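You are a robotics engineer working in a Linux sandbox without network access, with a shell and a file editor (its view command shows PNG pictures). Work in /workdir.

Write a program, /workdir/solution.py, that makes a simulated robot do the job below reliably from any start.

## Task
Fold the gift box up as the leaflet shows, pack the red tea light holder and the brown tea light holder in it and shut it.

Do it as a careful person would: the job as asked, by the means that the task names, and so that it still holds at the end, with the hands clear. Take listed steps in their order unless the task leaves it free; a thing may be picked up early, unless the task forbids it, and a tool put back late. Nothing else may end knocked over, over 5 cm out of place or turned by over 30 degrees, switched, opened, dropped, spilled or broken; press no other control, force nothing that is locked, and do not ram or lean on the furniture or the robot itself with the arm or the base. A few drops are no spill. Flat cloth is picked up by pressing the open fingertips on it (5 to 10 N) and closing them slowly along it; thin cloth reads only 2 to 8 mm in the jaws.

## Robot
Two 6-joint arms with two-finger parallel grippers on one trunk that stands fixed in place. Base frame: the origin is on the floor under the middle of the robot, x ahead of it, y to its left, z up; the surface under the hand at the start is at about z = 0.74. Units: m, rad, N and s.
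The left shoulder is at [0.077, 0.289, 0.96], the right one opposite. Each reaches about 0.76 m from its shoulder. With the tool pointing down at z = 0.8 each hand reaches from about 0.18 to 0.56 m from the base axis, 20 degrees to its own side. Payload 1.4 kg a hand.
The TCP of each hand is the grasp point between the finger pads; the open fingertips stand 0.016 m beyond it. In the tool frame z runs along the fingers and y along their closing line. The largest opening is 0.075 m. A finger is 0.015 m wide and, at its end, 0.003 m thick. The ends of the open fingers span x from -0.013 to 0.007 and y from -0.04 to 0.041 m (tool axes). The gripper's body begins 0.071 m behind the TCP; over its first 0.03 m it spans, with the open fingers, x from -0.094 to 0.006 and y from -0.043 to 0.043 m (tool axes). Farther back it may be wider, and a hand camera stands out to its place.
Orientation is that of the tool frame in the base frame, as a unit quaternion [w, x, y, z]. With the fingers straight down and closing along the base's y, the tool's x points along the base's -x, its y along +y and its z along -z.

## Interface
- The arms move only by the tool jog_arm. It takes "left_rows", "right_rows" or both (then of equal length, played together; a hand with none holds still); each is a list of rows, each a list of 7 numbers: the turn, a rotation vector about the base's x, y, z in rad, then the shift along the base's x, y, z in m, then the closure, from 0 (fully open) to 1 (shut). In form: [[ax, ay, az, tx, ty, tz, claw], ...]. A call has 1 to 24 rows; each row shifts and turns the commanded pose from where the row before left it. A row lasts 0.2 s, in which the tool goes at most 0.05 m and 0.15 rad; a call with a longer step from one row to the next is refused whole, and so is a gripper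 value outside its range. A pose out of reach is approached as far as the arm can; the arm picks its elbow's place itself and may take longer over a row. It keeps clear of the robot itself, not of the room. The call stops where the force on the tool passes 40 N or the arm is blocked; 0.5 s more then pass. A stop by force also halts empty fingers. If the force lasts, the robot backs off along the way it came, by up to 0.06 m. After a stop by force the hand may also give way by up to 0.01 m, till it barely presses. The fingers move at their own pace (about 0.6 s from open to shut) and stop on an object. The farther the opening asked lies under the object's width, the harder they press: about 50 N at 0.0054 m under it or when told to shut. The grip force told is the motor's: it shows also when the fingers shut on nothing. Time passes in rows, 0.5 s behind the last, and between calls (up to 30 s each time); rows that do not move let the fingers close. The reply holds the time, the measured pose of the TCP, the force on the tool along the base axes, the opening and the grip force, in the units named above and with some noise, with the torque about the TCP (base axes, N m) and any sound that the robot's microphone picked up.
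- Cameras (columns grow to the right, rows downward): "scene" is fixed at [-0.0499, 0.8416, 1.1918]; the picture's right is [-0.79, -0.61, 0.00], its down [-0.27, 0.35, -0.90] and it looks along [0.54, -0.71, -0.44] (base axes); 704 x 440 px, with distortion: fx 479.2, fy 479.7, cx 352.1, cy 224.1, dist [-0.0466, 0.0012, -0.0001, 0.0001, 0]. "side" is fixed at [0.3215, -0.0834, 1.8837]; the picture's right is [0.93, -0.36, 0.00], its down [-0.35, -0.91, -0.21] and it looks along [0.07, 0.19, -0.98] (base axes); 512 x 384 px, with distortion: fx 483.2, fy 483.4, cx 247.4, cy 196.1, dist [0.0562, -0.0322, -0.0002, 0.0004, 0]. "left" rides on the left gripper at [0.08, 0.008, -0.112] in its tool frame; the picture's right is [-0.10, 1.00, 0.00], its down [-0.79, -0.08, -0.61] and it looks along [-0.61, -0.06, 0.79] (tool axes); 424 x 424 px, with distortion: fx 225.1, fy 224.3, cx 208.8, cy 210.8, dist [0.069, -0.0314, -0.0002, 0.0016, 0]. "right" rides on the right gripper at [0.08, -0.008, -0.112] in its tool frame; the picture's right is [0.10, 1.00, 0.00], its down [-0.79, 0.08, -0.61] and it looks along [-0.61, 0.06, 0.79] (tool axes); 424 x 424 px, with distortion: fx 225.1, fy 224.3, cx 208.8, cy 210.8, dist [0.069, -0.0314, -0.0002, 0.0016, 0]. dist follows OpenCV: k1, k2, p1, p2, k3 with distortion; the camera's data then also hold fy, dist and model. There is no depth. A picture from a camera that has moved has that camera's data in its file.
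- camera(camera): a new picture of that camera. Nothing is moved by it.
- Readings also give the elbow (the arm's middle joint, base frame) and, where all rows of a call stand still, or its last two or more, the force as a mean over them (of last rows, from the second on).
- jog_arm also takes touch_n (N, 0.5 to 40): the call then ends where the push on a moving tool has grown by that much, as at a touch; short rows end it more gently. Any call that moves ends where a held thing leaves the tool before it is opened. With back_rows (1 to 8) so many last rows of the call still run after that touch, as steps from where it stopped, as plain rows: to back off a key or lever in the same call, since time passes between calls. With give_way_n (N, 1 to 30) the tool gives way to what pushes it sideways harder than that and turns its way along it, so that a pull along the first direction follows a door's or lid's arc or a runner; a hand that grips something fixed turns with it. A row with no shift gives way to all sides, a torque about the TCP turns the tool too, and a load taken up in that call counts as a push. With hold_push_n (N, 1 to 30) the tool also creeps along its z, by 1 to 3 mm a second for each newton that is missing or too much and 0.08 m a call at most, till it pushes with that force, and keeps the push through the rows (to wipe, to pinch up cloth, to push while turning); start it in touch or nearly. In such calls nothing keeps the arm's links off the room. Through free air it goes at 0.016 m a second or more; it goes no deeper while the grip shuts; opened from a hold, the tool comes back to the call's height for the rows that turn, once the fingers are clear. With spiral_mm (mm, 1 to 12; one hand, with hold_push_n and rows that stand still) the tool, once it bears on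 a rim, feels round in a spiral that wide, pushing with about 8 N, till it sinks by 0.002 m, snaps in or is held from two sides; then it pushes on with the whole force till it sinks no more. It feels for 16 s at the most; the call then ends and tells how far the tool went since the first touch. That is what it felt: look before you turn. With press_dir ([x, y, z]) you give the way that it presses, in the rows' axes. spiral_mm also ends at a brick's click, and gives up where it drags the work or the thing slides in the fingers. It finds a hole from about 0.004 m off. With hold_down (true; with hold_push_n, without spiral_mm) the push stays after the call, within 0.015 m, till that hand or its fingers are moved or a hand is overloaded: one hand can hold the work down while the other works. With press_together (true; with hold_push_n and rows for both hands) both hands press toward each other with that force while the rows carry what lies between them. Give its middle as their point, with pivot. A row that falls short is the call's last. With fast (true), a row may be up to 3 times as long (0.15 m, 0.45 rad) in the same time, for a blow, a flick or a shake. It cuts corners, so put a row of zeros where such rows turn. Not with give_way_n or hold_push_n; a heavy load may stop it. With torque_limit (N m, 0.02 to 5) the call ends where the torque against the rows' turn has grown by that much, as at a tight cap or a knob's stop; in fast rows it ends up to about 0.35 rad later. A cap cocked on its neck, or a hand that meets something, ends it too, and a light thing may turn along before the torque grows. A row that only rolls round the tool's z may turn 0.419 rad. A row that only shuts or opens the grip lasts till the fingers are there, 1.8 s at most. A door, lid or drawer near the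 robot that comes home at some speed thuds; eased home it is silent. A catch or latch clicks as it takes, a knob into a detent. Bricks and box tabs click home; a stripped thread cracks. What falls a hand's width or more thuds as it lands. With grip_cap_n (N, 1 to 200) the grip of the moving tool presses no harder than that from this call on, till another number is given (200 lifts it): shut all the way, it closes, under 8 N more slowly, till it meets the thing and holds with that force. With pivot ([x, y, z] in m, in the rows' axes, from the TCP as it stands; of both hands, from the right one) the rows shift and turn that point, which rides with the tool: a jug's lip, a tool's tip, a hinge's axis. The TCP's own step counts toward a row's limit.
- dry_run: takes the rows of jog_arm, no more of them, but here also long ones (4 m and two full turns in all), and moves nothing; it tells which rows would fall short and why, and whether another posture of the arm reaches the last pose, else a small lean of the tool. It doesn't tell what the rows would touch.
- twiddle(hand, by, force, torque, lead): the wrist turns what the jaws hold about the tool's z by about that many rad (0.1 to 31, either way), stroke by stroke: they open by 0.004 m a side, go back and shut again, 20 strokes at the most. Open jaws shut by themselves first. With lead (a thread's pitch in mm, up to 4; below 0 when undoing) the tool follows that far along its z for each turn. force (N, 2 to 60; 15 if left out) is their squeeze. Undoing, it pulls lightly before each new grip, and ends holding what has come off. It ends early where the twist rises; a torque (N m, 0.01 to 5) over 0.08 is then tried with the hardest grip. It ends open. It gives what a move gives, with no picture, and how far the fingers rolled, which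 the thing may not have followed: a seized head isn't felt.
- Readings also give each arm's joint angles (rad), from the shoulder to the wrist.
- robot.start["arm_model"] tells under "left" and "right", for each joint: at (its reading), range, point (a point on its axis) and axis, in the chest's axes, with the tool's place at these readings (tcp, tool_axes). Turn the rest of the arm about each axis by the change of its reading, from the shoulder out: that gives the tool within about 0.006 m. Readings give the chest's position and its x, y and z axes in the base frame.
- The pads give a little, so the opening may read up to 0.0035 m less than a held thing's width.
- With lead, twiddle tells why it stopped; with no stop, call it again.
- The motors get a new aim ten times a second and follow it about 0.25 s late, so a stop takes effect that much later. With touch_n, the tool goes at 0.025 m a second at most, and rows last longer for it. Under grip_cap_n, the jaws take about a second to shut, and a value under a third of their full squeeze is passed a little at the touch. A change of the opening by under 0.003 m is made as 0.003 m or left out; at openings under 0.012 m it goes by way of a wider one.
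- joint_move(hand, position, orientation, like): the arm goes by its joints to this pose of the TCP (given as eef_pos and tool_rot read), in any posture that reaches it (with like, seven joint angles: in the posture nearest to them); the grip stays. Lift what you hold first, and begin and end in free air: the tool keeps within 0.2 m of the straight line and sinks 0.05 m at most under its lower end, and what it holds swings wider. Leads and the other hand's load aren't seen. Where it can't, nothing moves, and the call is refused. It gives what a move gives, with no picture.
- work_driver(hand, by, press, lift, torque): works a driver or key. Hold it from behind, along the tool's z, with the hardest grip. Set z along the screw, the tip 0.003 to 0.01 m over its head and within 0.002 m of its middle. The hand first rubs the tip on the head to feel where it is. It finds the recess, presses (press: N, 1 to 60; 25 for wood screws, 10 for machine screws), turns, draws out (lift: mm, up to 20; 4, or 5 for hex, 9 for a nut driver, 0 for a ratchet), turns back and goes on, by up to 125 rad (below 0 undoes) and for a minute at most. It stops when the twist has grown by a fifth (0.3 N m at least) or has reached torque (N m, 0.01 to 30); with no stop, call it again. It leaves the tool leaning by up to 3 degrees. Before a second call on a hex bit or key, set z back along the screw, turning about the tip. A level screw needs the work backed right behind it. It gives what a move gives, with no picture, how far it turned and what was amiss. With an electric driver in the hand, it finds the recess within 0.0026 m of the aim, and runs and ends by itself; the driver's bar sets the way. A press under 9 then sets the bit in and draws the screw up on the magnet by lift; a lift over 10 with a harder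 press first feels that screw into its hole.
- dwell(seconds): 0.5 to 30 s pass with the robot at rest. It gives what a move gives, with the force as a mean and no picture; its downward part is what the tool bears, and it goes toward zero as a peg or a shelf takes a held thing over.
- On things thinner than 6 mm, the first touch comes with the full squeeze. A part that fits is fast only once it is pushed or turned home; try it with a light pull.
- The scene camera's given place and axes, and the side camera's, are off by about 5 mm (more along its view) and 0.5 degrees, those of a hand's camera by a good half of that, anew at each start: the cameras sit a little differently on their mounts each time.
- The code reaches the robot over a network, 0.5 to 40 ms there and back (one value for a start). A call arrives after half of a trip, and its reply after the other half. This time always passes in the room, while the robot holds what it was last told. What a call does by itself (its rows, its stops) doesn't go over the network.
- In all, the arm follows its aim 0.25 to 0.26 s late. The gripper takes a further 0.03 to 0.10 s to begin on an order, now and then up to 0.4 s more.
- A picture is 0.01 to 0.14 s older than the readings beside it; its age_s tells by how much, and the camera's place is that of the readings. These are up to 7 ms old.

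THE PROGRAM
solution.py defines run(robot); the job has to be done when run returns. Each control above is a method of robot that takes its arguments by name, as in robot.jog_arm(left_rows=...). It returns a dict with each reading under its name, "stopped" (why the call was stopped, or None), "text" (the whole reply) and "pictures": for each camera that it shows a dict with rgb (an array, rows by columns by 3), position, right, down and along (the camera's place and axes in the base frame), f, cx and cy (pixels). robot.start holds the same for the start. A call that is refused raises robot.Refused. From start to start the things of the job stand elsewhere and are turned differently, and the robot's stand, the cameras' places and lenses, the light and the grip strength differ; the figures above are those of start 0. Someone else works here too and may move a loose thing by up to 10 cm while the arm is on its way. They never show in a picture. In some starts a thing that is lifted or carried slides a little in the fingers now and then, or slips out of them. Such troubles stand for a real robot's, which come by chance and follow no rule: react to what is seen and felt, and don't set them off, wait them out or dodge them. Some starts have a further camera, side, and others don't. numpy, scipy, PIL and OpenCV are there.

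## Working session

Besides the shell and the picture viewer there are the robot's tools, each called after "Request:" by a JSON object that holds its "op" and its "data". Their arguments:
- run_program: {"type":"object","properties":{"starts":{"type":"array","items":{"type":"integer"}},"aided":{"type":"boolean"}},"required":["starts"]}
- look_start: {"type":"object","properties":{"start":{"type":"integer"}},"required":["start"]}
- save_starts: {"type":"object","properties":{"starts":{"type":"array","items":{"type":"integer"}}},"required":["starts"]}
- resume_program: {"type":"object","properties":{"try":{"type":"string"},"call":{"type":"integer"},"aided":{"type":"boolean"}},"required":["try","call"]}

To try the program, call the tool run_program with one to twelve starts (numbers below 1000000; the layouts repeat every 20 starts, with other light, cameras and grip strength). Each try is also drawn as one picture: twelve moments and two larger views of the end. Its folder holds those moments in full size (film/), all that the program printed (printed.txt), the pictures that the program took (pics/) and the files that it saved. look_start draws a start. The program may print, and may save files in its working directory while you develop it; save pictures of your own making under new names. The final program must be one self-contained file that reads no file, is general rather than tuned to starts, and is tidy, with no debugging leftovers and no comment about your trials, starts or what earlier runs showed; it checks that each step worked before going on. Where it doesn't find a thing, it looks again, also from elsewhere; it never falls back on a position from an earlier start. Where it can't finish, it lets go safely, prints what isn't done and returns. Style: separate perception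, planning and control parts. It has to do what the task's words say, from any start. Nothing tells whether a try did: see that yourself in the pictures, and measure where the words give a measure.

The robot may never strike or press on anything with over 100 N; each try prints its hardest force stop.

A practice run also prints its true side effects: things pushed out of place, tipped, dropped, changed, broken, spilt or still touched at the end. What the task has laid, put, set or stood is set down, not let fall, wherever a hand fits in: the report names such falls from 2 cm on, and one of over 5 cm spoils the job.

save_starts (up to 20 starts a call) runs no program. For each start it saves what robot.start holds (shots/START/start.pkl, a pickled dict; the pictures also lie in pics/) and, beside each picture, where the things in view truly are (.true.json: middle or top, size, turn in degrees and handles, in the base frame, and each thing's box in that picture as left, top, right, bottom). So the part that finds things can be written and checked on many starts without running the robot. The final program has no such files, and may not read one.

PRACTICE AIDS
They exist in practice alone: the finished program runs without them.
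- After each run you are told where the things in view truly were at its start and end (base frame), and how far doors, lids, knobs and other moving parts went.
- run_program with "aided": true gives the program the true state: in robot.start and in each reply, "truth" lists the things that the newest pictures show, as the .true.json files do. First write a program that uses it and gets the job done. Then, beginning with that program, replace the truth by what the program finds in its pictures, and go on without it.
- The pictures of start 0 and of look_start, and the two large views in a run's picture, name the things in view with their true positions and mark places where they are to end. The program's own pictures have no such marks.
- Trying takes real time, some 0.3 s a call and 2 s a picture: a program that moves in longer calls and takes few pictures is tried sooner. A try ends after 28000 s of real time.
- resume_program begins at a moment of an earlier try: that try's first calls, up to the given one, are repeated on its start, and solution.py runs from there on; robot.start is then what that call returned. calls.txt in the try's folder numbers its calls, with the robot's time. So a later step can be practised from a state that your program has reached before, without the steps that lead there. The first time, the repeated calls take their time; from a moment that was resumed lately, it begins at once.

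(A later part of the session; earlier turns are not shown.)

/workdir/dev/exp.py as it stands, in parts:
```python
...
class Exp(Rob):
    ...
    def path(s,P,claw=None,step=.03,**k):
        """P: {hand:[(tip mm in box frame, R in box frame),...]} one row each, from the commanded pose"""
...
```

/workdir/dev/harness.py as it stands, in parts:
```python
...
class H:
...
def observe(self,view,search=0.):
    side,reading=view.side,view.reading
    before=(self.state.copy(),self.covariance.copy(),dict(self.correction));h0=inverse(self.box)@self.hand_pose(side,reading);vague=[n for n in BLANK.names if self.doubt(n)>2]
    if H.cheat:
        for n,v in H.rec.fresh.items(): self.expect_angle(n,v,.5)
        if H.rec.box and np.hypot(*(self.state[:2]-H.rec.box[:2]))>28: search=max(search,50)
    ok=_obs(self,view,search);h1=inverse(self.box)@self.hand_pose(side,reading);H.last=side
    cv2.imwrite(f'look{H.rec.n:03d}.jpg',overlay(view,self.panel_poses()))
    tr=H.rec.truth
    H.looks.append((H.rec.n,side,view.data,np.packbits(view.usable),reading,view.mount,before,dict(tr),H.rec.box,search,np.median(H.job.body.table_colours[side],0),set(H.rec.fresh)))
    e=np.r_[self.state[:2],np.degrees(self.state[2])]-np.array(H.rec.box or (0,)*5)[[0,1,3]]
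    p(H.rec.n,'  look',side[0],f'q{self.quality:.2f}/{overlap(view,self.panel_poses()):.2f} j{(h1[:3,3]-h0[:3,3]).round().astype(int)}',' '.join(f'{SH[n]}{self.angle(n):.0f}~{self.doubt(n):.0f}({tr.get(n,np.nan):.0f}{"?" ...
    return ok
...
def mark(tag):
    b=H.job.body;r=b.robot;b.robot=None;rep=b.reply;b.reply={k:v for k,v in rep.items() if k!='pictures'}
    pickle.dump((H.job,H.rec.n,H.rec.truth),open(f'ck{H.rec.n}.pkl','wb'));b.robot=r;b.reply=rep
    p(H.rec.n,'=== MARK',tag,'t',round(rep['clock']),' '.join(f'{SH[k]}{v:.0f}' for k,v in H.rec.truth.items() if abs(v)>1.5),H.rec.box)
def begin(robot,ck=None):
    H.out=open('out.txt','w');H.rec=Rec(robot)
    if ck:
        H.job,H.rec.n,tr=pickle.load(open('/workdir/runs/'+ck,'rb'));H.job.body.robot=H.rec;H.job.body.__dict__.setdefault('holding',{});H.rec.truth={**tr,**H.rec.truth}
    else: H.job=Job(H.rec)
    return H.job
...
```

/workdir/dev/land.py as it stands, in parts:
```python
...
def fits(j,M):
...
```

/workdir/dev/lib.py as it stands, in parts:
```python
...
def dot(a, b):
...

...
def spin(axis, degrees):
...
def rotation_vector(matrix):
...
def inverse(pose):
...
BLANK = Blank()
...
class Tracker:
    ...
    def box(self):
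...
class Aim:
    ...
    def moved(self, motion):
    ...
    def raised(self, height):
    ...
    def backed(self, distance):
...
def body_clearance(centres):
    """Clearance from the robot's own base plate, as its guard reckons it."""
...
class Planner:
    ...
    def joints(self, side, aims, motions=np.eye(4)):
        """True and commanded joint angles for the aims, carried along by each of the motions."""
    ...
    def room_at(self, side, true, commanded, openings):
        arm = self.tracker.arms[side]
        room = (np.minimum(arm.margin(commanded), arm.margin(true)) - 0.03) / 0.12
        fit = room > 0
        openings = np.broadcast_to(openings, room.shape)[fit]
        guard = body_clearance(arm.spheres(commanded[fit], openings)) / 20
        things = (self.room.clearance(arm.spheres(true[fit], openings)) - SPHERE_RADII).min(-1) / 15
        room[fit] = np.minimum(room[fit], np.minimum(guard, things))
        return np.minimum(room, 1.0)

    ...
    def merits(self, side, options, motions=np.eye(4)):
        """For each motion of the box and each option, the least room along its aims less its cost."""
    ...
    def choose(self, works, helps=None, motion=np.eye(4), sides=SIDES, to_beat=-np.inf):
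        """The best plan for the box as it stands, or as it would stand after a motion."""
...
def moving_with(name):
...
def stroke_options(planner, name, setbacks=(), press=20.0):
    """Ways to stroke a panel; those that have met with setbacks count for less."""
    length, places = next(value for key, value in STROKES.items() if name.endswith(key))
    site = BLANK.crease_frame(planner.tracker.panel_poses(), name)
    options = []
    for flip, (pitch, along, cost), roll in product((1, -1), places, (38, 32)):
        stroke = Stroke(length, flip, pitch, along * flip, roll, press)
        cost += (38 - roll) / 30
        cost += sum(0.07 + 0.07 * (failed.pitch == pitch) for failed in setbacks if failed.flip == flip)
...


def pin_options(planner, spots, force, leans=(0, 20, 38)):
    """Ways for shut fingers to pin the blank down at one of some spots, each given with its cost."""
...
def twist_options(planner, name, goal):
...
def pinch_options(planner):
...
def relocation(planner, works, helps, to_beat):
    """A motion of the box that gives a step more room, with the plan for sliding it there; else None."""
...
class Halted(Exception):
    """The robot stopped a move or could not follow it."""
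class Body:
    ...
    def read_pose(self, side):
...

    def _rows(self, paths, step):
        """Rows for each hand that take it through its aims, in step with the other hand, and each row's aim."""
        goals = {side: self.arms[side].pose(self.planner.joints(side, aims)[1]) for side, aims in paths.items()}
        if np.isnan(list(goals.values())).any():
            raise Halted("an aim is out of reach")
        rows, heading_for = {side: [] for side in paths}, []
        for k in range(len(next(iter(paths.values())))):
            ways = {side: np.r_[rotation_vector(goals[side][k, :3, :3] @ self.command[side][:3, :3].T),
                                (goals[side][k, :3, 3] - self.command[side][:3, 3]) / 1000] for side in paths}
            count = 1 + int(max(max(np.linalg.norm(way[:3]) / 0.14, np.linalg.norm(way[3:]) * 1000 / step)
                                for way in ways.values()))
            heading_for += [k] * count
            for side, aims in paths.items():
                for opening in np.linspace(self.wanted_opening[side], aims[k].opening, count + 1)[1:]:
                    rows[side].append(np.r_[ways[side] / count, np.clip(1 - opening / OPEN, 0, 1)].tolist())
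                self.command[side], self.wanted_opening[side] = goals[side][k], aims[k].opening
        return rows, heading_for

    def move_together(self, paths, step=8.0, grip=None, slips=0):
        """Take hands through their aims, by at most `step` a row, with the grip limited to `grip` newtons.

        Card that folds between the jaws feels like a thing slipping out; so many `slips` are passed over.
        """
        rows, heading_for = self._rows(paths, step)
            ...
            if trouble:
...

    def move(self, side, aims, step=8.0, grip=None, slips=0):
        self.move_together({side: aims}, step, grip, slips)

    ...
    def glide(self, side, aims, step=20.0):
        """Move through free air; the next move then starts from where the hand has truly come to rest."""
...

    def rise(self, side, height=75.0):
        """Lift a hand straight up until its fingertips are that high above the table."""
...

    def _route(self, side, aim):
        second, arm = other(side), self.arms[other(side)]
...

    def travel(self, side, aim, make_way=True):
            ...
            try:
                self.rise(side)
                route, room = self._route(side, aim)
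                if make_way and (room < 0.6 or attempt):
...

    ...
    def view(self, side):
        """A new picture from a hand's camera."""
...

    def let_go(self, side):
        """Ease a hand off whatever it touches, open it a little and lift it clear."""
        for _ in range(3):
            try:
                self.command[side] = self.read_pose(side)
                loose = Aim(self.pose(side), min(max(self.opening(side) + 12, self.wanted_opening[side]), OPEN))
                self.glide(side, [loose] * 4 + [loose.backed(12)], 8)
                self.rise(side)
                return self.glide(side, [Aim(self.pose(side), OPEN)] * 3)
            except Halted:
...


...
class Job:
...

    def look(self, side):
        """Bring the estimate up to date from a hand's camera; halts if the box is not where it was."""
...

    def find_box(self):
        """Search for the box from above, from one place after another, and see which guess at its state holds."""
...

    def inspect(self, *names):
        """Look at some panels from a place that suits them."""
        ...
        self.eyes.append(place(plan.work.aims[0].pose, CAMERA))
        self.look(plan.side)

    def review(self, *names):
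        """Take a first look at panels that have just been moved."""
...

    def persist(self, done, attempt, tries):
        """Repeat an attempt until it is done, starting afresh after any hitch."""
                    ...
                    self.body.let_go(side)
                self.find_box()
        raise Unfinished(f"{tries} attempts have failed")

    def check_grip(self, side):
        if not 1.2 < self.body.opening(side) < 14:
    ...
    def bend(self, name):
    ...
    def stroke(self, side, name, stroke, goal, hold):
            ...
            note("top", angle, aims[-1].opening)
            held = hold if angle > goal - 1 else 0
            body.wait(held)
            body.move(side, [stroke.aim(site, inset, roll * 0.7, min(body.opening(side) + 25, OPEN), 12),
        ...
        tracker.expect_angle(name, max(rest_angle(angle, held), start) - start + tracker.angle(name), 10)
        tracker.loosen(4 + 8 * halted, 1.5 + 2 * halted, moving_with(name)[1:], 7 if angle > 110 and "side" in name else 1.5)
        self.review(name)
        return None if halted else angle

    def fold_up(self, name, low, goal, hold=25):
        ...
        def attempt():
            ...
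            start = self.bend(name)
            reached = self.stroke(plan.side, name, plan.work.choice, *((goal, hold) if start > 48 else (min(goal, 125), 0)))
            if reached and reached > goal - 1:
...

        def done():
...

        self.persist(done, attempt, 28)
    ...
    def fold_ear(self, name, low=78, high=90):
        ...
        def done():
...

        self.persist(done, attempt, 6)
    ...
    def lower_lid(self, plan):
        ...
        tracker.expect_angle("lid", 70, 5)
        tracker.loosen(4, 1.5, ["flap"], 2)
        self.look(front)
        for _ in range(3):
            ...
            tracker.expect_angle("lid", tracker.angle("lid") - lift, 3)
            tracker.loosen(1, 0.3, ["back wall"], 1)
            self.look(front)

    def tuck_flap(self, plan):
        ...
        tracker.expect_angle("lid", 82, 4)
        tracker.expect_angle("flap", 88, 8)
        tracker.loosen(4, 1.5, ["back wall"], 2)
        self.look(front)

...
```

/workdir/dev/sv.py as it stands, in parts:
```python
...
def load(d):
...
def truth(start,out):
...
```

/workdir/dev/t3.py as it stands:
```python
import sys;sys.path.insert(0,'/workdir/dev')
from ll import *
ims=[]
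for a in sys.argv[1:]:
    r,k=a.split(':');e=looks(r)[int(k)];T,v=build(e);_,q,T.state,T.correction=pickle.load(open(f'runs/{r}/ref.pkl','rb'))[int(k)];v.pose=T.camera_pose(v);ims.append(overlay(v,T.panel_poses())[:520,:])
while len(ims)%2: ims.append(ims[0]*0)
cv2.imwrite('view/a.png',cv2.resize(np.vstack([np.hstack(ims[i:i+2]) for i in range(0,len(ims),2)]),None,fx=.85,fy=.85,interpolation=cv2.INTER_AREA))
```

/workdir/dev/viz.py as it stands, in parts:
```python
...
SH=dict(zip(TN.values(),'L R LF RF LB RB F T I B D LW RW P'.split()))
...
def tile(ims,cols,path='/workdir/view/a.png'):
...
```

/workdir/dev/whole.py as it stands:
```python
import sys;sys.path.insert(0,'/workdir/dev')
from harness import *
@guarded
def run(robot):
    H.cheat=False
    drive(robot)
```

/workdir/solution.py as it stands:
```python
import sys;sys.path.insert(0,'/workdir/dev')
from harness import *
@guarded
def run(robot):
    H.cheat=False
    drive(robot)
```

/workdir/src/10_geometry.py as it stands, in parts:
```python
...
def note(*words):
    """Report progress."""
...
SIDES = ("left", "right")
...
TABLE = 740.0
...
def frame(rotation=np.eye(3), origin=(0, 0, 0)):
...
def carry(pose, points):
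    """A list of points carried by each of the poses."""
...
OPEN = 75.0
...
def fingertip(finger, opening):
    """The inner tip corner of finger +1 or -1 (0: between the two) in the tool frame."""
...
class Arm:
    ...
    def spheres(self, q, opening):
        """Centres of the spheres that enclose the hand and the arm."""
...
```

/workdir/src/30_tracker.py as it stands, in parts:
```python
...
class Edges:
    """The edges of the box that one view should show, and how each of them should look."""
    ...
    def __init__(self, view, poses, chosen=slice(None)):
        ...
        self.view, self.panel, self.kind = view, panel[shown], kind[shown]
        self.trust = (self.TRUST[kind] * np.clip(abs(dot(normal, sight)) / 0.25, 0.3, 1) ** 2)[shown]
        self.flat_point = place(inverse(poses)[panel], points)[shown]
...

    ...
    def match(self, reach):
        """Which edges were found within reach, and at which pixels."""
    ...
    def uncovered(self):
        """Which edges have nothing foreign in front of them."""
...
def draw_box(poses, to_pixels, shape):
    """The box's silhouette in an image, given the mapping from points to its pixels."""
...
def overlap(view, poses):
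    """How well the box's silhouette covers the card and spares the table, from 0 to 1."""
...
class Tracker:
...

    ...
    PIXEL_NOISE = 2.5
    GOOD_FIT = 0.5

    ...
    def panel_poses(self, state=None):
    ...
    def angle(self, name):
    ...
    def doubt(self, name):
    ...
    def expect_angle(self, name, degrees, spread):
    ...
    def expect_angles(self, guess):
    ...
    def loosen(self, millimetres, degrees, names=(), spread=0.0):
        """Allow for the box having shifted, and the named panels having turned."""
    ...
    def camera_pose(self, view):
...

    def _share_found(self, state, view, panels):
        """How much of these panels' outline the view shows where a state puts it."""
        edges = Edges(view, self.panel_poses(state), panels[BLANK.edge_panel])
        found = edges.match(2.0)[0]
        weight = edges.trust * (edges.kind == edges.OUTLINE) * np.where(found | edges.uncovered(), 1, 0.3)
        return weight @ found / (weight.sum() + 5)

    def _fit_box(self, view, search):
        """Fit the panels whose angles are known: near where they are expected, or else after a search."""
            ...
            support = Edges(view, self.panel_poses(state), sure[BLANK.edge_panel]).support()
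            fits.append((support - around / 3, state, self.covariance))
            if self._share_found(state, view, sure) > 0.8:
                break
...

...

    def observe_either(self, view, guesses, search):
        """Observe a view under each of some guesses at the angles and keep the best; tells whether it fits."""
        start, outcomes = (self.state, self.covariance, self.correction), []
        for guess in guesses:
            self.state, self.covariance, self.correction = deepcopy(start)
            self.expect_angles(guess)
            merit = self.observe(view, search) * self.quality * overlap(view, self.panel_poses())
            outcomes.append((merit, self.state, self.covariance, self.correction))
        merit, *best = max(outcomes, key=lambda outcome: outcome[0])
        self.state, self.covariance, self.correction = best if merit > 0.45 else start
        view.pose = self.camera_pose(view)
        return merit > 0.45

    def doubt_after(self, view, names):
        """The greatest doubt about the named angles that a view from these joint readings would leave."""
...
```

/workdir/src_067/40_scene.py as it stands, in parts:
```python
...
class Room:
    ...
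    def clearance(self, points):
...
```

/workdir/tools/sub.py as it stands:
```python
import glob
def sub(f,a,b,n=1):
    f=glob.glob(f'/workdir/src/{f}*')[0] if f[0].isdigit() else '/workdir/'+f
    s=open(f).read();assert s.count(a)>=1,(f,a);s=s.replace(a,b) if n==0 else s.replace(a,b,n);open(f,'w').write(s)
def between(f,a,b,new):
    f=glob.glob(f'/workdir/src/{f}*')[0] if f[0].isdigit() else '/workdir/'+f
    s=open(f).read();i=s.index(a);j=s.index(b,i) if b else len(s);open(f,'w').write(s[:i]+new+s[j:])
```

```bash
cd /workdir; cat > /tmp/e.py <<'E'
from sub import *
between('30','    def _share_found(self','    def _fit_box(','''    def _share_found(self, state, view, panels):
        """How much of these panels' plain edges the view shows where a state puts them."""
        edges = Edges(view, self.panel_poses(state), panels[BLANK.edge_panel])
        found = edges.match(2.0)[0]
        weight = edges.trust * (edges.kind <= edges.DARK_BAND) * np.where(found | edges.uncovered(), 1, 0.3)
        return weight @ found / (weight.sum() + 5)

''')
sub('30','if self._share_found(state, view, sure) > 0.8:','if self._share_found(state, view, sure) > 0.85:')
sub('30','fits.append((support - around / 3, state','fits.append((support - around / 4, state')
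sub('30','abs(dot(normal, sight)) / 0.25, 0.3, 1)','abs(dot(normal, sight)) / 0.33, 0.3, 1)')
E
PYTHONPATH=tools python3 /tmp/e.py; python3 tools/build.py; export OMP_NUM_THREADS=1 OPENBLAS_NUM_THREADS=1; python3 dev/bench.py -v | tr '\n' ';';  python3 dev/ref.py 067_start29 065_start21 062_start31 067_start24
```

```text
24 #39 q0.94 pe1 B 2:LB-6?;26 #33 q0.95 pe3 B R-6~1 2:R-7;27 #39 q0.93 pe1 B 2:LB-6?;29 #9 q0.95 pe4 B 2:R+6;29 #62 q0.86 pe9 B RF+7~1;29 #140 q0.82 pe5 B F-10~2;29 #148 q0.93 pe1  F-5~1 T+6~2;29 #151 q0.79 pe0  2:T-14?;29 #156 q0.81 pe3 B T+7~2 2:T+7?;29 #157 q0.72 pe0  2:T-9?;30 #37 q0.91 pe1 B 2:LB+17?;30 #38 q0.85 pe0  2:LB-18?;30 #75 q0.86 pe2 B T-6~2;32 #17 q0.88 pe1  2:RF+5?;21 #32 q0.91 pe1  2:LB-6?;21 #114 q0.93 pe0  LW+8~1;21 #117 q0.89 pe1 B P-7~2 2:P-7;21 #135 q0.86 pe2 B P-25~1;31 #8 q0.87 pe11 B 2:RW+8;31 #12 q0.97 pe2 B RW-7~1;31 #21 q0.94 pe0  LW+9~1;207 fail 0 pose>7 2 | 1 view 294 [1.7, 4.5, 10.2] confident wrong 12 | 2 views 278 [1.2, 3.5, 7.2] sure wrong 4 unsure 28 other 0 t0.46;067_start29 160 [0.62, 0.69, 0.79, 0.9] []
065_start21 137 [0.62, 0.68, 0.78, 0.91] []
062_start31 57 [0.62, 0.65, 0.8, 0.9] []
067_start24 111 [0.76, 0.8, 0.87, 0.92] []
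```

```bash
cd /workdir; cat > /tmp/e.py <<'E'
from sub import *
sub('30','GOOD_FIT = 0.5','GOOD_FIT = 0.58')
between('30','    def observe_either(','    def doubt_after(','''    def observe_either(self, view, guesses, search):
        """Observe a view under each of some guesses at the angles and keep the best; tells whether it fits."""
        start, outcomes = (self.state, self.covariance, self.correction, self.unsure), []
        for guess in guesses:
            self.state, self.covariance, self.correction, self.unsure = deepcopy(start)
            self.expect_angles(guess)
            merit = self.observe(view, search) * self.quality * overlap(view, self.panel_poses())
            outcomes.append((merit, self.state, self.covariance, self.correction, self.unsure))
        merit, *best = max(outcomes, key=lambda outcome: outcome[0])
        self.state, self.covariance, self.correction, self.unsure = best if merit > 0.5 else start
        self.recent, view.pose = [], self.camera_pose(view)
        return merit > 0.5

''')
between('70','    def look(self','    def find_box(','''    def glance(self, side):
        """Bring the estimate up to date from a hand's camera; tells whether the box was recognised."""
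        return self.tracker.observe(self.body.view(side))

    def look(self, side):
        """As glance, but halts unless the box is seen about where it was."""
        before = self.tracker.box
        if not self.glance(side):
            raise Halted("the box was not recognised")
        if np.linalg.norm(self.tracker.box[:3, 3] - before[:3, 3]) > 20:
            raise Halted("the box has moved")

''')
between('70','''        self.look(plan.side)

    def review(''','    def persist(','''        if not self.glance(plan.side):
            self.find_box()

    def review(self, *names):
        """Look at panels that have just been moved, from other places too if their angles stay in doubt."""
        self.eyes = []
        for _ in range(3):
            self.inspect(*names)
            if self.tracker.doubt(names[0]) < 3:
                break

    def measure(self, name):
        """Look at a panel from further places until the views together leave no doubt about its angle."""
        for _ in range(3):
            if name in self.tracker.unsure:
                self.inspect(name)
        return self.tracker.angle(name)

''')
sub('70','''            return self.bend(name) >= low - 3 and self.measure(name) > 0 and self.bend(name) >= low
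''','''            if self.bend(name) >= low - 4:
                self.measure(name)
            return self.bend(name) >= low
''')
sub('70','''            return tracker.angle(name) >= low - 3 and self.measure(name) >= low
''','''            return self.measure(name) >= low
''')
sub('70','''        tracker.loosen(4 + 8 * halted, 1.5 + 2 * halted, moving_with(name)[1:], 7 if angle > 110 and "side" in name else 1.5)
''','''        tracker.loosen(4 + 8 * halted, 1.5 + 2 * halted, moving_with(name)[1:], 14 if angle > 110 and "side" in name else 1.5)
''')
sub('70','''        tracker.loosen(4, 1.5, ["flap"], 2)
        self.look(front)''','''        tracker.loosen(4, 1.5, ["flap"], 2)
        self.glance(front)''')
sub('70','''            tracker.loosen(1, 0.3, ["back wall"], 1)
            self.look(front)''','''            tracker.loosen(1, 0.3, ["back wall"], 1)
            self.glance(front)''')
sub('70','''        tracker.expect_angle("flap", 88, 8)
        tracker.loosen(4, 1.5, ["back wall"], 2)
        self.look(front)''','''        tracker.expect_angle("flap", 90, 3)
        tracker.loosen(4, 1.5, ["back wall"], 2)
        self.glance(front)''')
sub('70','''        self.find_box()
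        self.measure("lid")
''','''        self.find_box()
        self.tracker.loosen(0, 0, ["lid"], 5)
        self.measure("lid")
''')
sub('dev/harness.py','''    pickle.dump((H.job,H.rec.n,H.rec.truth)''','''    b.tracker.recent=[];pickle.dump((H.job,H.rec.n,H.rec.truth)''')
sub('dev/harness.py',"H.job.body.__dict__.setdefault('holding',{});","H.job.body.__dict__.setdefault('holding',{});H.job.body.tracker.__dict__.setdefault('unsure',{});H.job.body.tracker.recent=[];H.job.__dict__.setdefault('guesses',[{}]);")
sub('dev/harness.py',"vague=[n for n in BLANK.names if self.doubt(n)>2]","vague=list(self.unsure)")
sub('dev/harness.py',"""f'{SH[n]}{self.angle(n):.0f}~{self.doubt(n):.0f}({tr.get(n,np.nan):.0f}{"?"*(n not in H.rec.fresh)})' for n in BLANK.names[1:] if n in vague or (n in H.rec.fresh and abs(self.angle(n)-tr[n])>3))""","""f'{SH[n]}={self.angle(n):.0f}{"~"*(n in self.unsure)}({tr.get(n,np.nan):.0f}{"?"*(n not in H.rec.fresh)})' for n in BLANK.names[1:] if n in vague or n in self.unsure or (n in H.rec.fresh and abs(self.angle(n)-tr[n])>4))""")
E
PYTHONPATH=tools python3 /tmp/e.py; python3 tools/build.py; sed -n '495,501p' runs/067_start24/calls.txt | cut -c1-260; grep -E "^(49[6-9]|50[0-2]) " runs/067_start24/out.txt | cut -c1-520
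```

```text
495 1037.2 s jog_arm
496 1039.7 s jog_arm
497 1041.8 s jog_arm
498 1043.7 s jog_arm
499 1044.9 s jog_arm
500 1047.8 s jog_arm
501 1047.8 s camera
496 top 49.7 57.3 | r [   4.5 -111.8    1.3] F[  3   4 -21] f22 w57 | R86 RB84? RF83 L89 T31 LB83? LF84 I15
501   look r q0.80/0.98 j[2 2 2] T7~4(9) I-1~2(-0) L86~1(89) err [-7 -5 -1]
```

```bash
cd /workdir; awk '$1>=502 && $1<=516' runs/067_start24/out.txt | cut -c1-420 | head -7
```

```text
503   look r q0.91/0.98 j[ 0  0 -1] T8~2(9) I-1~2(-0) L86~1(89) err [-7 -5 -1]
509 grip 17.0 62.6 | r [   3.  -110.8    1.7] F[  2   3 -21] f19 w63 | R86 RB84? RF83 L89 T9 LB83? LF84
510 top 53.6 56.6 | r [   5.5 -113.7    2.6] F[  2   5 -20] f22 w57 | R86 RB84? RF83 L89 T31 LB83? LF84 I14
515   look r q0.88/0.98 j[3 2 1] T10~3(10) I-2~2(0) err [-6 -5 -2]
```

```bash
cd /workdir; awk '$1>=516 && $1<=529' runs/067_start24/out.txt | cut -c1-380 | head -6; sed -n '518,526p' runs/067_start24/calls.txt | cut -c1-200;  python3 tools/mont.py view/a.png 1 0.9 runs/067_start24/snap*.jpg
```

```text
517   look r q0.91/0.98 j[ 0 -2 -1] T10~3(10) I-2~2(0) err [-7 -5 -1]
524 grip 18.7 63.9 | r [   1.3 -109.6    1.6] F[  3   3 -21] f22 w64 | R86 RB84? RF83 L89 T10 LB83? LF83
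525 HALT row 5 (row 5: the arm would meet the robot's body; short by 0.004 m and 0.017 rad) | r [  -3.6 -111.9   -3.7] F[0 0 0] f21 w63 | R86 RB84? RF83 L89 T20 LB83? LF83 I7 [(525, 'right hand out of reach, approached as far as the arm can', "row 5 (row 5: the arm would meet the robot's body; short by 0.004 m and 0.017 ra
526 HALT row 5 (row 5: the arm would meet the robot's body; short by 0.005 m and 0.0 rad) | r [  -2.  -147.6    4.5] F[0 0 0] f24 w74 | R86 RB84? RF83 L89 T11 LB83? LF83 I2 [(526, 'right hand out of reach, approached as far as the arm can', "row 5 (row 5: the arm would meet the robot's body; short by 0.005 m and 0.0 rad)
527 HALT row 5 (row 5: the arm would meet the robot's body; short by 0.006 m and 0.0 rad) | r [  -2.  -147.6    4.5] F[0 0 0] f24 w74 | R86 RB84? RF83 L89 T11 LB83? LF83 I2 [(527, 'right hand out of reach, approached as far as the arm can', "row 5 (row 5: the arm would meet the robot's body; short by 0.006 m and 0.0 rad)
528 HALT row 5 (row 5: the arm would meet the robot's body; short by 0.006 m and 0.0 rad) | r [  -2.  -147.4    4.6] F[0 0 0] f23 w74 | R86 RB84? RF83 L89 T11 LB83? LF83 I2 [(528, 'right hand out of reach, approached as far as the arm can', "row 5 (row 5: the arm would meet the robot's body; short by 0.006 m and 0.0 rad)
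518 1075.5 s jog_arm
519 1076.2 s jog_arm
520 1077.0 s jog_arm
521 1077.7 s jog_arm
522 1079.6 s jog_arm
523 1082.9 s jog_arm
524 1084.0 s jog_arm
525 1085.7 s jog_arm
526 1087.4 s jog_arm
```

View /workdir/view/a.png

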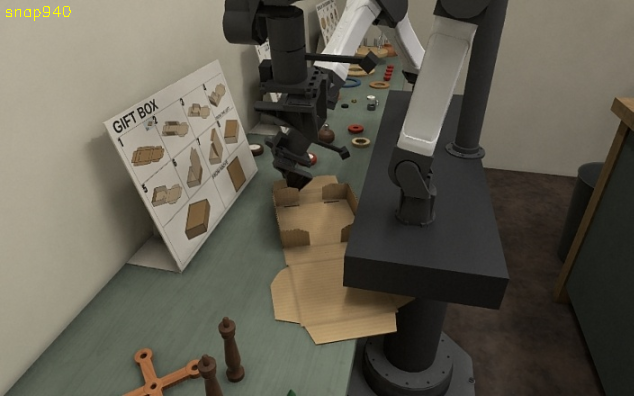

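```bash
cd /workdir; g() { W=200 tools/k $1 $2 $3 | grep -E "^[0-9]+ (plan|top|grip|slip|HALT)" | sed -E 's/ \[\([0-9]+, .*//; s/F\[[^]]*\] f[0-9]+ //; s/\| [lr] //; s/ [LR][BF]?[0-9]+//g; s/ \|//g' | tr '\n' ';' | cut -c1-$4; echo; }; g 065_start21 356 488 1500; g 067_start29 516 840 2600
```

```text
368 plan right 0.7 Stroke(-1, p-12, a-20, r38, press=20.0) None [8.4 -21.7 130. ] f6 w74;375 grip 9.4 64.0 [-22.2 -119.1 1. ] w64;376 top 41.0 52.8 [-22.6 -123.6 3.9] w53 T23 I16;388 grip 9.1 61.4 [-23.7 -118.2 2.1] w61 T6;389 top 46.6 51.6 [-24.8 -124.7 4.9] w52 T28 I17;394 plan right 0.7 Stroke(-1, p-12, a-10, r38, press=18.5) None [-3.4 -146.3 116.4] f4 w75 T8;402 grip 14.1 62.7 [-11. -113.6 2.1] w63 T8 I2;403 top 56.5 54.0 [-11.8 -117.9 5. ] w54 T37 I19;416 grip 16.5 63.4 [-14.3 -111.5 1.6] w63 T12 I4;417 top 65.8 52.8 [-14.6 -118.2 4.3] w51 T43 I18;428 grip 17.6 64.0 [-12.4 -110.7 2. ] w64 T17 I4;429 top 72.3 50.7 [-12.9 -118.2 4.7] w49 T48 I18;441 grip 18.2 62.1 [-12.6 -109. 2. ] w62 T21 I6;442 top 79.8 47.2 [-13.2 -116.5 5.1] w47 T55 I19;453 grip 20.8 62.7 [-11.9 -106.7 2.1] w63 T25 I7;454 top 86.6 45.0 [-12.1 -108.3 4.5] w44 T71 I20;466 grip 26.6 67.8 [-9.9 -103.3 1.7] w68 T33 I7;467 top 125.0 23.3 [-10.4 -103.6 6.4] w24 T104 I17;479 grip 37.4 68.5 [-13. -92.7 2. ] w68 T51 I7;480 top 160.0 14.2 [-12.9 -94.1 6.9] w15 T142 I12;

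516 plan right 0.9 Stroke(-1, p-32, a8, r38, press=20) None [77.3 83.9 151.8] f6 w75;525 grip 15.9 64.0 [2.3 -112.5 1.9] w64;526 top 45.2 57.7 [5.8 -112.5 4. ] w59 I17 T27;539 HALT row 3 (right hand): the arm was blocked (hand on something outside) [7.3 -114.4 3.8] f1 w62 I2 T7;544 plan right 0.8 Stroke(-1, p-32, a8, r38, press=18) None [-105.8 -84.3 161.3] f4 w74 I2 T7;552 grip 17.3 62.7 [2.8 -110.6 2.3] w63 I2 T7;553 top 53.9 56.7 [3.8 -111.2 2.7] w57 I18 T34;566 grip 19.2 62.4 [2.3 -108.4 1.7] w62 I2 T11;567 top 62.3 56.2 [3. -108.4 2.7] w57 I5 T14;580 grip 19.6 62.1 [2.9 -107.8 2.3] w62 I5 T14;581 top 65.1 55.5 [3.1 -110.9 3. ] w56 I17 T36;586 plan right 0.7 Stroke(-1, p-32, a8, r38, press=20) None [-10.3 -114.3 139.3] f1 w75 I3 T12;595 grip 20.7 62.7 [2.8 -107. 1.9] w63 I3 T12;596 top 63.4 57.0 [3.9 -105.6 3.1] w56 I3 T12;601 plan right 0.6 Stroke(-1, p-24, a0, r32, press=20) None [-8.3 -113. 138.1] f11 w75 I3 T12;609 grip 18.5 62.4 [-3.3 -109.1 1.6] w62 I4 T12;610 top 54.3 57.6 [-2.7 -109.8 3.1] w58 I16 T36;622 grip 19.3 63.0 [-5. -108.5 2.2] w63 I4 T13;623 top 57.9 57.0 [-4.1 -110.1 3. ] w57 I17 T39;635 grip 19.6 63.4 [-5. -108.3 1.4] w63 I4 T15;636 top 59.6 56.6 [-3.5 -109.3 2.9] w57 I18 T41;649 grip 20.3 63.4 [-4.5 -107.7 2.3] w63 I5 T16;650 top 61.6 56.4 [-3.7 -109.8 3.3] w56 I17 T42;664 grip 20.9 64.0 [-4.5 -107.3 3. ] w64 I5 T17;665 top 63.7 56.0 [-3.9 -108.1 3.7] w56 I17 T46;678 grip 21.6 63.4 [-3.2 -106.4 2.7] w63 I5 T19;679 top 67.4 54.7 [-3. -108.1 3.3] w54 I17 T49;692 grip 22.3 63.4 [-4.2 -105.6 2.4] w63 I5 T21;693 top 69.6 54.2 [-3.2 -108.1 3.8] w55 I17 T50;708 plan left 1.0 Stroke(1, p-16, a8, r38, press=20) None [-39.7 -50.2 129.6] f4 w74 I5 T22;717 grip 15.5 64.0 [8.6 -112.7 2.4] w64 I6 T23;718 HALT row 16 (left hand): the arm was blocked (hand on something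 outside) [9.5 -119.4 0.6] f2 w47 I7 T30;732 grip 20.9 63.4 [8.3 -106.9 2.3] w63 I8 T34;733 HALT row 18 (left hand): the arm was blocked (hand on something outside) [9.8 -112.8 3.3] f4 w46 I8 T38;754 plan left 1.0 Stroke(1, p-16, a8, r38, press=20) None [-42.2 -51.8 131.8] f6 w74 I6 T35;762 grip 23.3 67.8 [8. -106.6 2.1] w68 I6 T35;763 HALT row 19 (left hand): the arm was blocked (hand on something outside) [8.9 -112.7 7.8] f4 w20 I11 T96;775 plan left 0.8 Stroke(1, p-32, a-8, r38, press=20) None [22.7 -2.3 235.7] f8 w75 I7 T60;783 grip 39.3 67.5 [-4.7 -90.3 2.1] w68 I7 T59;784 HALT row 19 (left hand): the arm was blocked [-5. -102.5 11.5] f4 w14 I9 T123;813 plan left 0.7 Stroke(1, p-8, a17, r38, press=20) None [18.3 -30.9 133.7] f2 w75 I7 T75;821 grip 41.2 59.5 [18.5 -88.9 3.2] w6
```

```bash
cd /workdir
cat > /tmp/e.py <<'E'
from sub import *
between('60','    def move_together(','    def move(self','''    def _fall_short(self, starts, rows, report):
        """Work out where the commands stand after a call whose last row could not be followed to its end."""
        numbers = re.search(r"row (\\d+).*?short by ([\\d.]+) m", report)
        for side, pose in starts.items():
            played = np.array(rows[side][:int(numbers[1])] if numbers else rows[side])
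            played[-1] *= max(1 - float(numbers[2]) / (np.linalg.norm(played[-1, 3:6]) + 1e-6), 0) if numbers else 0
            for row in played:
                pose = frame(Rotation.from_rotvec(row[:3]).as_matrix() @ pose[:3, :3], pose[:3, 3] + 1000 * row[3:6])
            self.command[side] = pose if numbers else self.read_pose(side)

    def move_together(self, paths, step=8.0, grip=None, slips=0):
        """Take hands through their aims, by at most `step` a row, with the grip limited to `grip` newtons.

        Card that folds between the jaws feels like a thing slipping out; so many `slips` are passed over.
        """
        rows, commands, heading_for = self._rows(paths, step)
        options = {} if grip is None else {"grip_cap_n": grip}
        for first in range(0, len(heading_for), 24):
            self.reply = self.robot.jog_arm(**{side + "_rows": rows[side][first:first + 24] for side in rows}, **options)
            self.clicks += self.reply.get("heard", "").count("click")
            trouble = self.reply["stopped"] or next((v for k, v in self.reply.items() if "reach" in k), "")
            row = min(first + int((re.findall(r"row (\\d+)", trouble) or [24])[0]), len(heading_for)) - 1
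            for side in paths:
                self.command[side], self.wanted_opening[side] = commands[side][row + 1], OPEN * (1 - rows[side][row][6])
            if self.reply["stopped"]:
                self.command = {side: self.read_pose(side) for side in SIDES}
            elif trouble:
                self._fall_short({side: commands[side][row:row + 2] for side in paths}, trouble)
            if slips and "left the tool" in trouble:
                note("slip", row)
                for side in set(self.holding) - set(paths):
                    self.move(side, [self.holding[side]])
                return self.move_together({side: aims[heading_for[row]:] for side, aims in paths.items()},
                                          step, grip, slips - 1)
            if trouble:
                raise Halted(trouble)
        self.holding.update({side: aims[-1] for side, aims in paths.items()})

''')
between('60','    def _fall_short(','    def move_together(','''    def _fall_short(self, last_rows, report):
        """Work out where the commands stand after a row, given by its two ends, was not followed to its end."""
        short = 1000 * float((re.findall(r"short by ([\\d.]+) m", report) or [0])[0])
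        for side, (start, end) in last_rows.items():
            self.command[side] = blend(end, start, min(short / (np.linalg.norm(end[:3, 3] - start[:3, 3]) + 0.1), 1))

''')
between('60','    def _rows(self','    def _fall_short(','''    def _rows(self, paths, step):
        """Rows that take each hand through its aims, in step with the other hand.

        Also gives the commanded poses before and after the rows, and the aim that each row is heading for.
        """
        goals = {side: self.arms[side].pose(self.planner.joints(side, aims)[1]) for side, aims in paths.items()}
        if np.isnan(list(goals.values())).any():
            raise Halted("an aim is out of reach")
        rows, commands, heading_for = {side: [] for side in paths}, {side: [self.command[side]] for side in paths}, []
        for k in range(len(next(iter(paths.values())))):
            ways = {side: way_between(commands[side][-1], goals[side][k]) for side in paths}
            count = 1 + int(max(max(np.linalg.norm(way[:3]) / 0.14, np.linalg.norm(way[3:]) / step)
                                for way in ways.values()))
            heading_for += [k] * count
            for side, aims in paths.items():
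                start, opening = commands[side][-1], aims[k - 1].opening if k else self.wanted_opening[side]
                for share in np.arange(1, count + 1) / count:
                    closure = np.clip(1 - (opening + share * (aims[k].opening - opening)) / OPEN, 0, 1)
                    rows[side].append(np.r_[ways[side] / np.repeat([count, 1000 * count], 3), closure].tolist())
                    commands[side].append(blend(start, goals[side][k], share))
        return rows, commands, heading_for

''')
between('60','    def rise(self','    def _route(','''    def rise(self, side, ahead=0.0, height=75.0):
        """Lift a hand until its fingertips are that high above the table, first going so far away from the trunk."""
        here = self.here(side).moved(frame(origin=X * ahead))
        lowest = carry(here.pose, fingertip(np.array([-1, 1]), self.opening(side)))[:, 2].min()
        if ahead or lowest < TABLE + height - 8:
            self.glide(side, [here.raised(4)] * (ahead > 0) + [here.raised(max(TABLE + height - lowest, 4))])

''')
sub('60','''                self.rise(side)
                route, room''','''                self.rise(side, 15 * attempt)
                route, room''')
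between('60','    def let_go(',None,'''    def let_go(self, side):
        """Ease a hand off whatever it touches, open it a little and lift it clear."""
        for attempt in range(4):
            with suppress(Halted):
                loose = Aim(self.pose(side), min(max(self.opening(side) + 12, self.wanted_opening[side]), OPEN))
                self.glide(side, [loose] * 4 + [loose.backed(12)] * (attempt == 0), 8)
                self.rise(side, 10 * attempt)
                return self.glide(side, [Aim(self.pose(side), OPEN)] * 3)
''')
sub('50','body_clearance(arm.spheres(commanded[fit], openings)) / 20','(body_clearance(arm.spheres(commanded[fit], openings)) - 4) / 20')
sub('50','cost += (38 - roll) / 30','cost += (38 - roll) / (15 if name == "wall top" else 30)')
sub('70','''            held = hold if angle > goal - 1 else 0
''','''            held = hold if angle > goal - 1 else 12
''')
sub('70','((goal, hold) if start > 48 else (min(goal, 125), 0))','((goal, hold) if start > 48 else (min(goal, 125), 3))')
E
PYTHONPATH=tools python3 /tmp/e.py; sed -n 38,99p src/10_geometry.py
```

```text
X, Y, Z = np.eye(3)


def unit(v):
    return v / np.maximum(np.linalg.norm(v, axis=-1, keepdims=True), 1e-12)


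def dot(a, b):
    return (a * b).sum(-1)


def turn(axis, radians):
    """Rotation matrices about one unit axis, for any array of angles."""
    a = np.asarray(radians, float)[..., None, None]
    k = np.array([[0, -axis[2], axis[1]], [axis[2], 0, -axis[0]], [-axis[1], axis[0], 0]])
    return np.eye(3) + np.sin(a) * k + (1 - np.cos(a)) * (k @ k)


def spin(axis, degrees):
    return turn(axis, np.radians(degrees))


def rotation_vector(matrix):
    return Rotation.from_matrix(matrix).as_rotvec()


def rotate(matrix, v):
    return (matrix @ np.asarray(v, float)[..., None])[..., 0]


def frame(rotation=np.eye(3), origin=(0, 0, 0)):
    rotation, origin = np.asarray(rotation, float), np.asarray(origin, float)
    pose = np.zeros(np.broadcast_shapes(rotation.shape[:-2], origin.shape[:-1]) + (4, 4))
    pose[..., :3, :3], pose[..., :3, 3], pose[..., 3, 3] = rotation, origin, 1
    return pose


def pivot(rotation, point):
    """The motion that turns about a point."""
    return frame(rotation, point - rotate(rotation, point))


def inverse(pose):
    back = np.swapaxes(pose[..., :3, :3], -1, -2)
    return frame(back, -rotate(back, pose[..., :3, 3]))


def place(pose, point):
    """Points carried by poses, broadcast one to one."""
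    return rotate(pose[..., :3, :3], point) + pose[..., :3, 3]


def carry(pose, points):
    """A list of points carried by each of the poses."""
    return np.asarray(points, float) @ np.swapaxes(pose[..., :3, :3], -1, -2) + pose[..., None, :3, 3]


def polar(radius, degrees):
    a = np.radians(degrees)
    return np.array([radius * np.cos(a), radius * np.sin(a)])
```

```bash
cd /workdir; cat > /tmp/e.py <<'E'
from sub import *
sub('10','''def place(pose, point):''','''def way_between(start, end):
    """The turn, as a rotation vector, and the shift that take one pose to another."""
    return np.r_[rotation_vector(end[:3, :3] @ start[:3, :3].T), end[:3, 3] - start[:3, 3]]


def blend(start, end, share):
    """The pose that lies a share of the way from one pose to another."""
    way = share * way_between(start, end)
    return frame(Rotation.from_rotvec(way[:3]).as_matrix() @ start[:3, :3], start[:3, 3] + way[3:])


def place(pose, point):''')
E
PYTHONPATH=tools python3 /tmp/e.py; python3 tools/build.py; cat > /tmp/d.py <<'E'
import sys;sys.path.insert(0,'/workdir/dev')
from harness import *
j,n,tr=pickle.load(open('/workdir/runs/067_start27/ck365.pkl','rb'));T=j.tracker;P=j.planner;T.unsure={};T.recent=[]
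print(T.state[:2],np.degrees(T.state[2]),{SH[m]:round(T.angle(m)) for m in BLANK.names[1:] if abs(T.angle(m))>2},j.room.front)
spots = [(x, y, abs(y) / 1200) for x in (-50, 0, 50) for y in (-165, -105, -45, 45, 105, 180)]
w,h=twist_options(P,'near back ear',140.7),pin_options(P,spots,9);print(len(w),len(h),len(pinch_options(P)))
for s in SIDES: print(s,P.merits(s,w).max(),P.merits(s,h).max(),P.merits(s,pinch_options(P)).max())
print(relocation(P,w,h,-1))
box=T.box
for g in [(330,98,0),(330,98,15),(366,164,15),(330,131,0),(330,65,0),(300,65,0)]:
    m=frame(spin(Z,g[2]),(*g[:2],box[2,3]))@inverse(box);edges=place(T.panel_poses()[BLANK.edge_panel],BLANK.edge_point)[::5]
    print(g,round(P.choose(w,h,m).merit,2),[round(P.merits(s,w,m).max(),2) for s in SIDES],P.room.clearance(carry(m,edges)).min().round())
E
export OMP_NUM_THREADS=1 OPENBLAS_NUM_THREADS=1; python3 /tmp/d.py; sed -n '/^class Room/,$p' src/40_scene.py
```

```text
[266.2 133.9] 15.23985818110595 {'L': 79, 'LF': 83, 'R': 80, 'RF': 83, 'RB': -9} 135.0
30 545 56
left -inf 0.9625 1.0
right -inf 0.9625 0.8133333333333334
None
(330, 98, 0) 0.84 [np.float64(0.88), np.float64(-inf)] 0.0
(330, 98, 15) -inf [np.float64(-inf), np.float64(-inf)] 0.0
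(366, 164, 15) 0.64 [np.float64(0.64), np.float64(-inf)] 0.0
(330, 131, 0) 0.76 [np.float64(0.88), np.float64(-inf)] 0.0
(330, 65, 0) 0.76 [np.float64(0.88), np.float64(-inf)] 0.0
(300, 65, 0) -inf [np.float64(-inf), np.float64(-inf)] 0.0
class Room:
    """What stands on the table round the box, as a height for every spot.

    Until it has been surveyed, the whole table counts as crowded and the leaflets as near.
    """

    CELL = 5.0
    CORNER = np.array([60.0, -800.0, TABLE])
    SHAPE = (140, 340, 70)
    CROWDED = 150.0
    LEAFLET_SLOPE = 2.6
    LEAFLET_HEIGHT = 300.0

    def __init__(self):
        self.x, self.y, self.z = (low + self.CELL * np.arange(n) for low, n in zip(self.CORNER, self.SHAPE))
        self.front = 230.0
        self.heights = np.maximum(self.CROWDED, self._bank(np.full(len(self.y), 455.0)))
        self.furnish([])

    def _bank(self, foot):
        return np.clip((self.x[:, None] - foot) * self.LEAFLET_SLOPE, 0, self.LEAFLET_HEIGHT)

    def _round(self, point, radius):
        return np.hypot(self.x[:, None] - point[0], self.y - point[1]) < radius

    def survey(self, views, poses, holders):
        """Carve away all space through which some view shows bare table or the blank."""
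        levels = np.arange(0, self.CROWDED + 1, 10)
        points = np.stack(np.meshgrid(self.x, self.y, TABLE + levels, indexing="ij"), -1)
        free, table = np.zeros(points.shape[:3], bool), np.zeros(points.shape[:2], bool)
        free[..., -1] = True
        for view in views:
            blank = cv2.dilate(draw_box(poses, view.pixels, view.usable.shape), np.ones((9, 9), np.uint8)) > 0
            bare = cv2.medianBlur(np.uint8(view.table | (view.card & blank)), 3)
            bare = cv2.morphologyEx(bare, cv2.MORPH_CLOSE, np.ones((4, 4), np.uint8))
            pixels = view.pixels(points)
            free |= view.sample(cv2.erode(bare, np.ones((5, 5), np.uint8)), pixels, 0) > 0
            table |= view.sample(cv2.medianBlur(np.uint8(view.table), 5), pixels[:, :, 0], 0) > 0
        heights = levels[free.argmax(-1)]
        self.front = np.percentile(self.x[table.argmax(0)][table.sum(0) > 20], 25)
        blank = draw_box(poses, lambda p: (p - self.CORNER)[:, 1::-1] / self.CELL, heights.shape)
        heights[cv2.dilate(blank, np.ones((3, 3), np.uint8)) > 0] = 0
        for holder in holders:
            heights[self._round(holder.foot, HOLDER_RADIUS + np.where(heights > 30, 17, 32))] = 0
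        first, foot = self.x[(heights == 0).argmax(0)], self.x[::-1][(heights[::-1] == 0).argmax(0)]
        heights = np.where(self.x[:, None] > foot, self._bank(foot), heights)
        heights[self.x[:, None] < np.clip(first, self.front + 20, self.front + 60)] = 0
        self.heights = heights
        self.furnish(holders)

    def furnish(self, holders):
        """Work out the distance from every point to the things, these holders included."""
        heights = self.heights.copy()
        for holder in holders:
            heights[self._round(holder.foot, HOLDER_RADIUS)] = HOLDER_HEIGHT + 2
        self.distance = np.uint8(distance_transform_edt(self.z - TABLE >= heights[..., None], self.CELL).clip(0, 255))

    def clearance(self, points):
        cells = ((points - self.CORNER) / self.CELL + 0.5).astype(int).clip(0, np.array(self.SHAPE) - 1)
        return self.distance[cells[..., 0], cells[..., 1], cells[..., 2]].astype(float)
```

```bash
cd /workdir; cat > dev/hm.py <<'E'
"""hm.py RUN/ck.. : height maps with the box"""
import sys;sys.path.insert(0,'/workdir/dev')
from harness import *
ims=[]
for a in sys.argv[1:]:
    j=pickle.load(open('/workdir/runs/'+a+'.pkl','rb'))[0];R=j.room
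    im=cv2.applyColorMap(np.uint8(np.where(R.heights>0,60+R.heights*.65,0)),cv2.COLORMAP_HOT)
    b=draw_box(j.tracker.panel_poses(),lambda p:(p-R.CORNER)[:,1::-1]/R.CELL,R.heights.shape);im[b>0,1]=200
    for h in j.holders.values(): cv2.circle(im,tuple(int(x) for x in (h.foot-R.CORNER)[1::-1]/R.CELL),6,(255,100,0),-1)
    ims.append(cv2.resize(im[:120,50:][::-1,::-1],None,fx=1.6,fy=1.6,interpolation=cv2.INTER_NEAREST))
tile(ims,3)
E
python3 dev/hm.py 067_start27/ck365 067_start27/ck20 067_start24/ck20 067_start30/ck20 067_start29/ck20 067_start32/ck21
```

```text
(no output)
```

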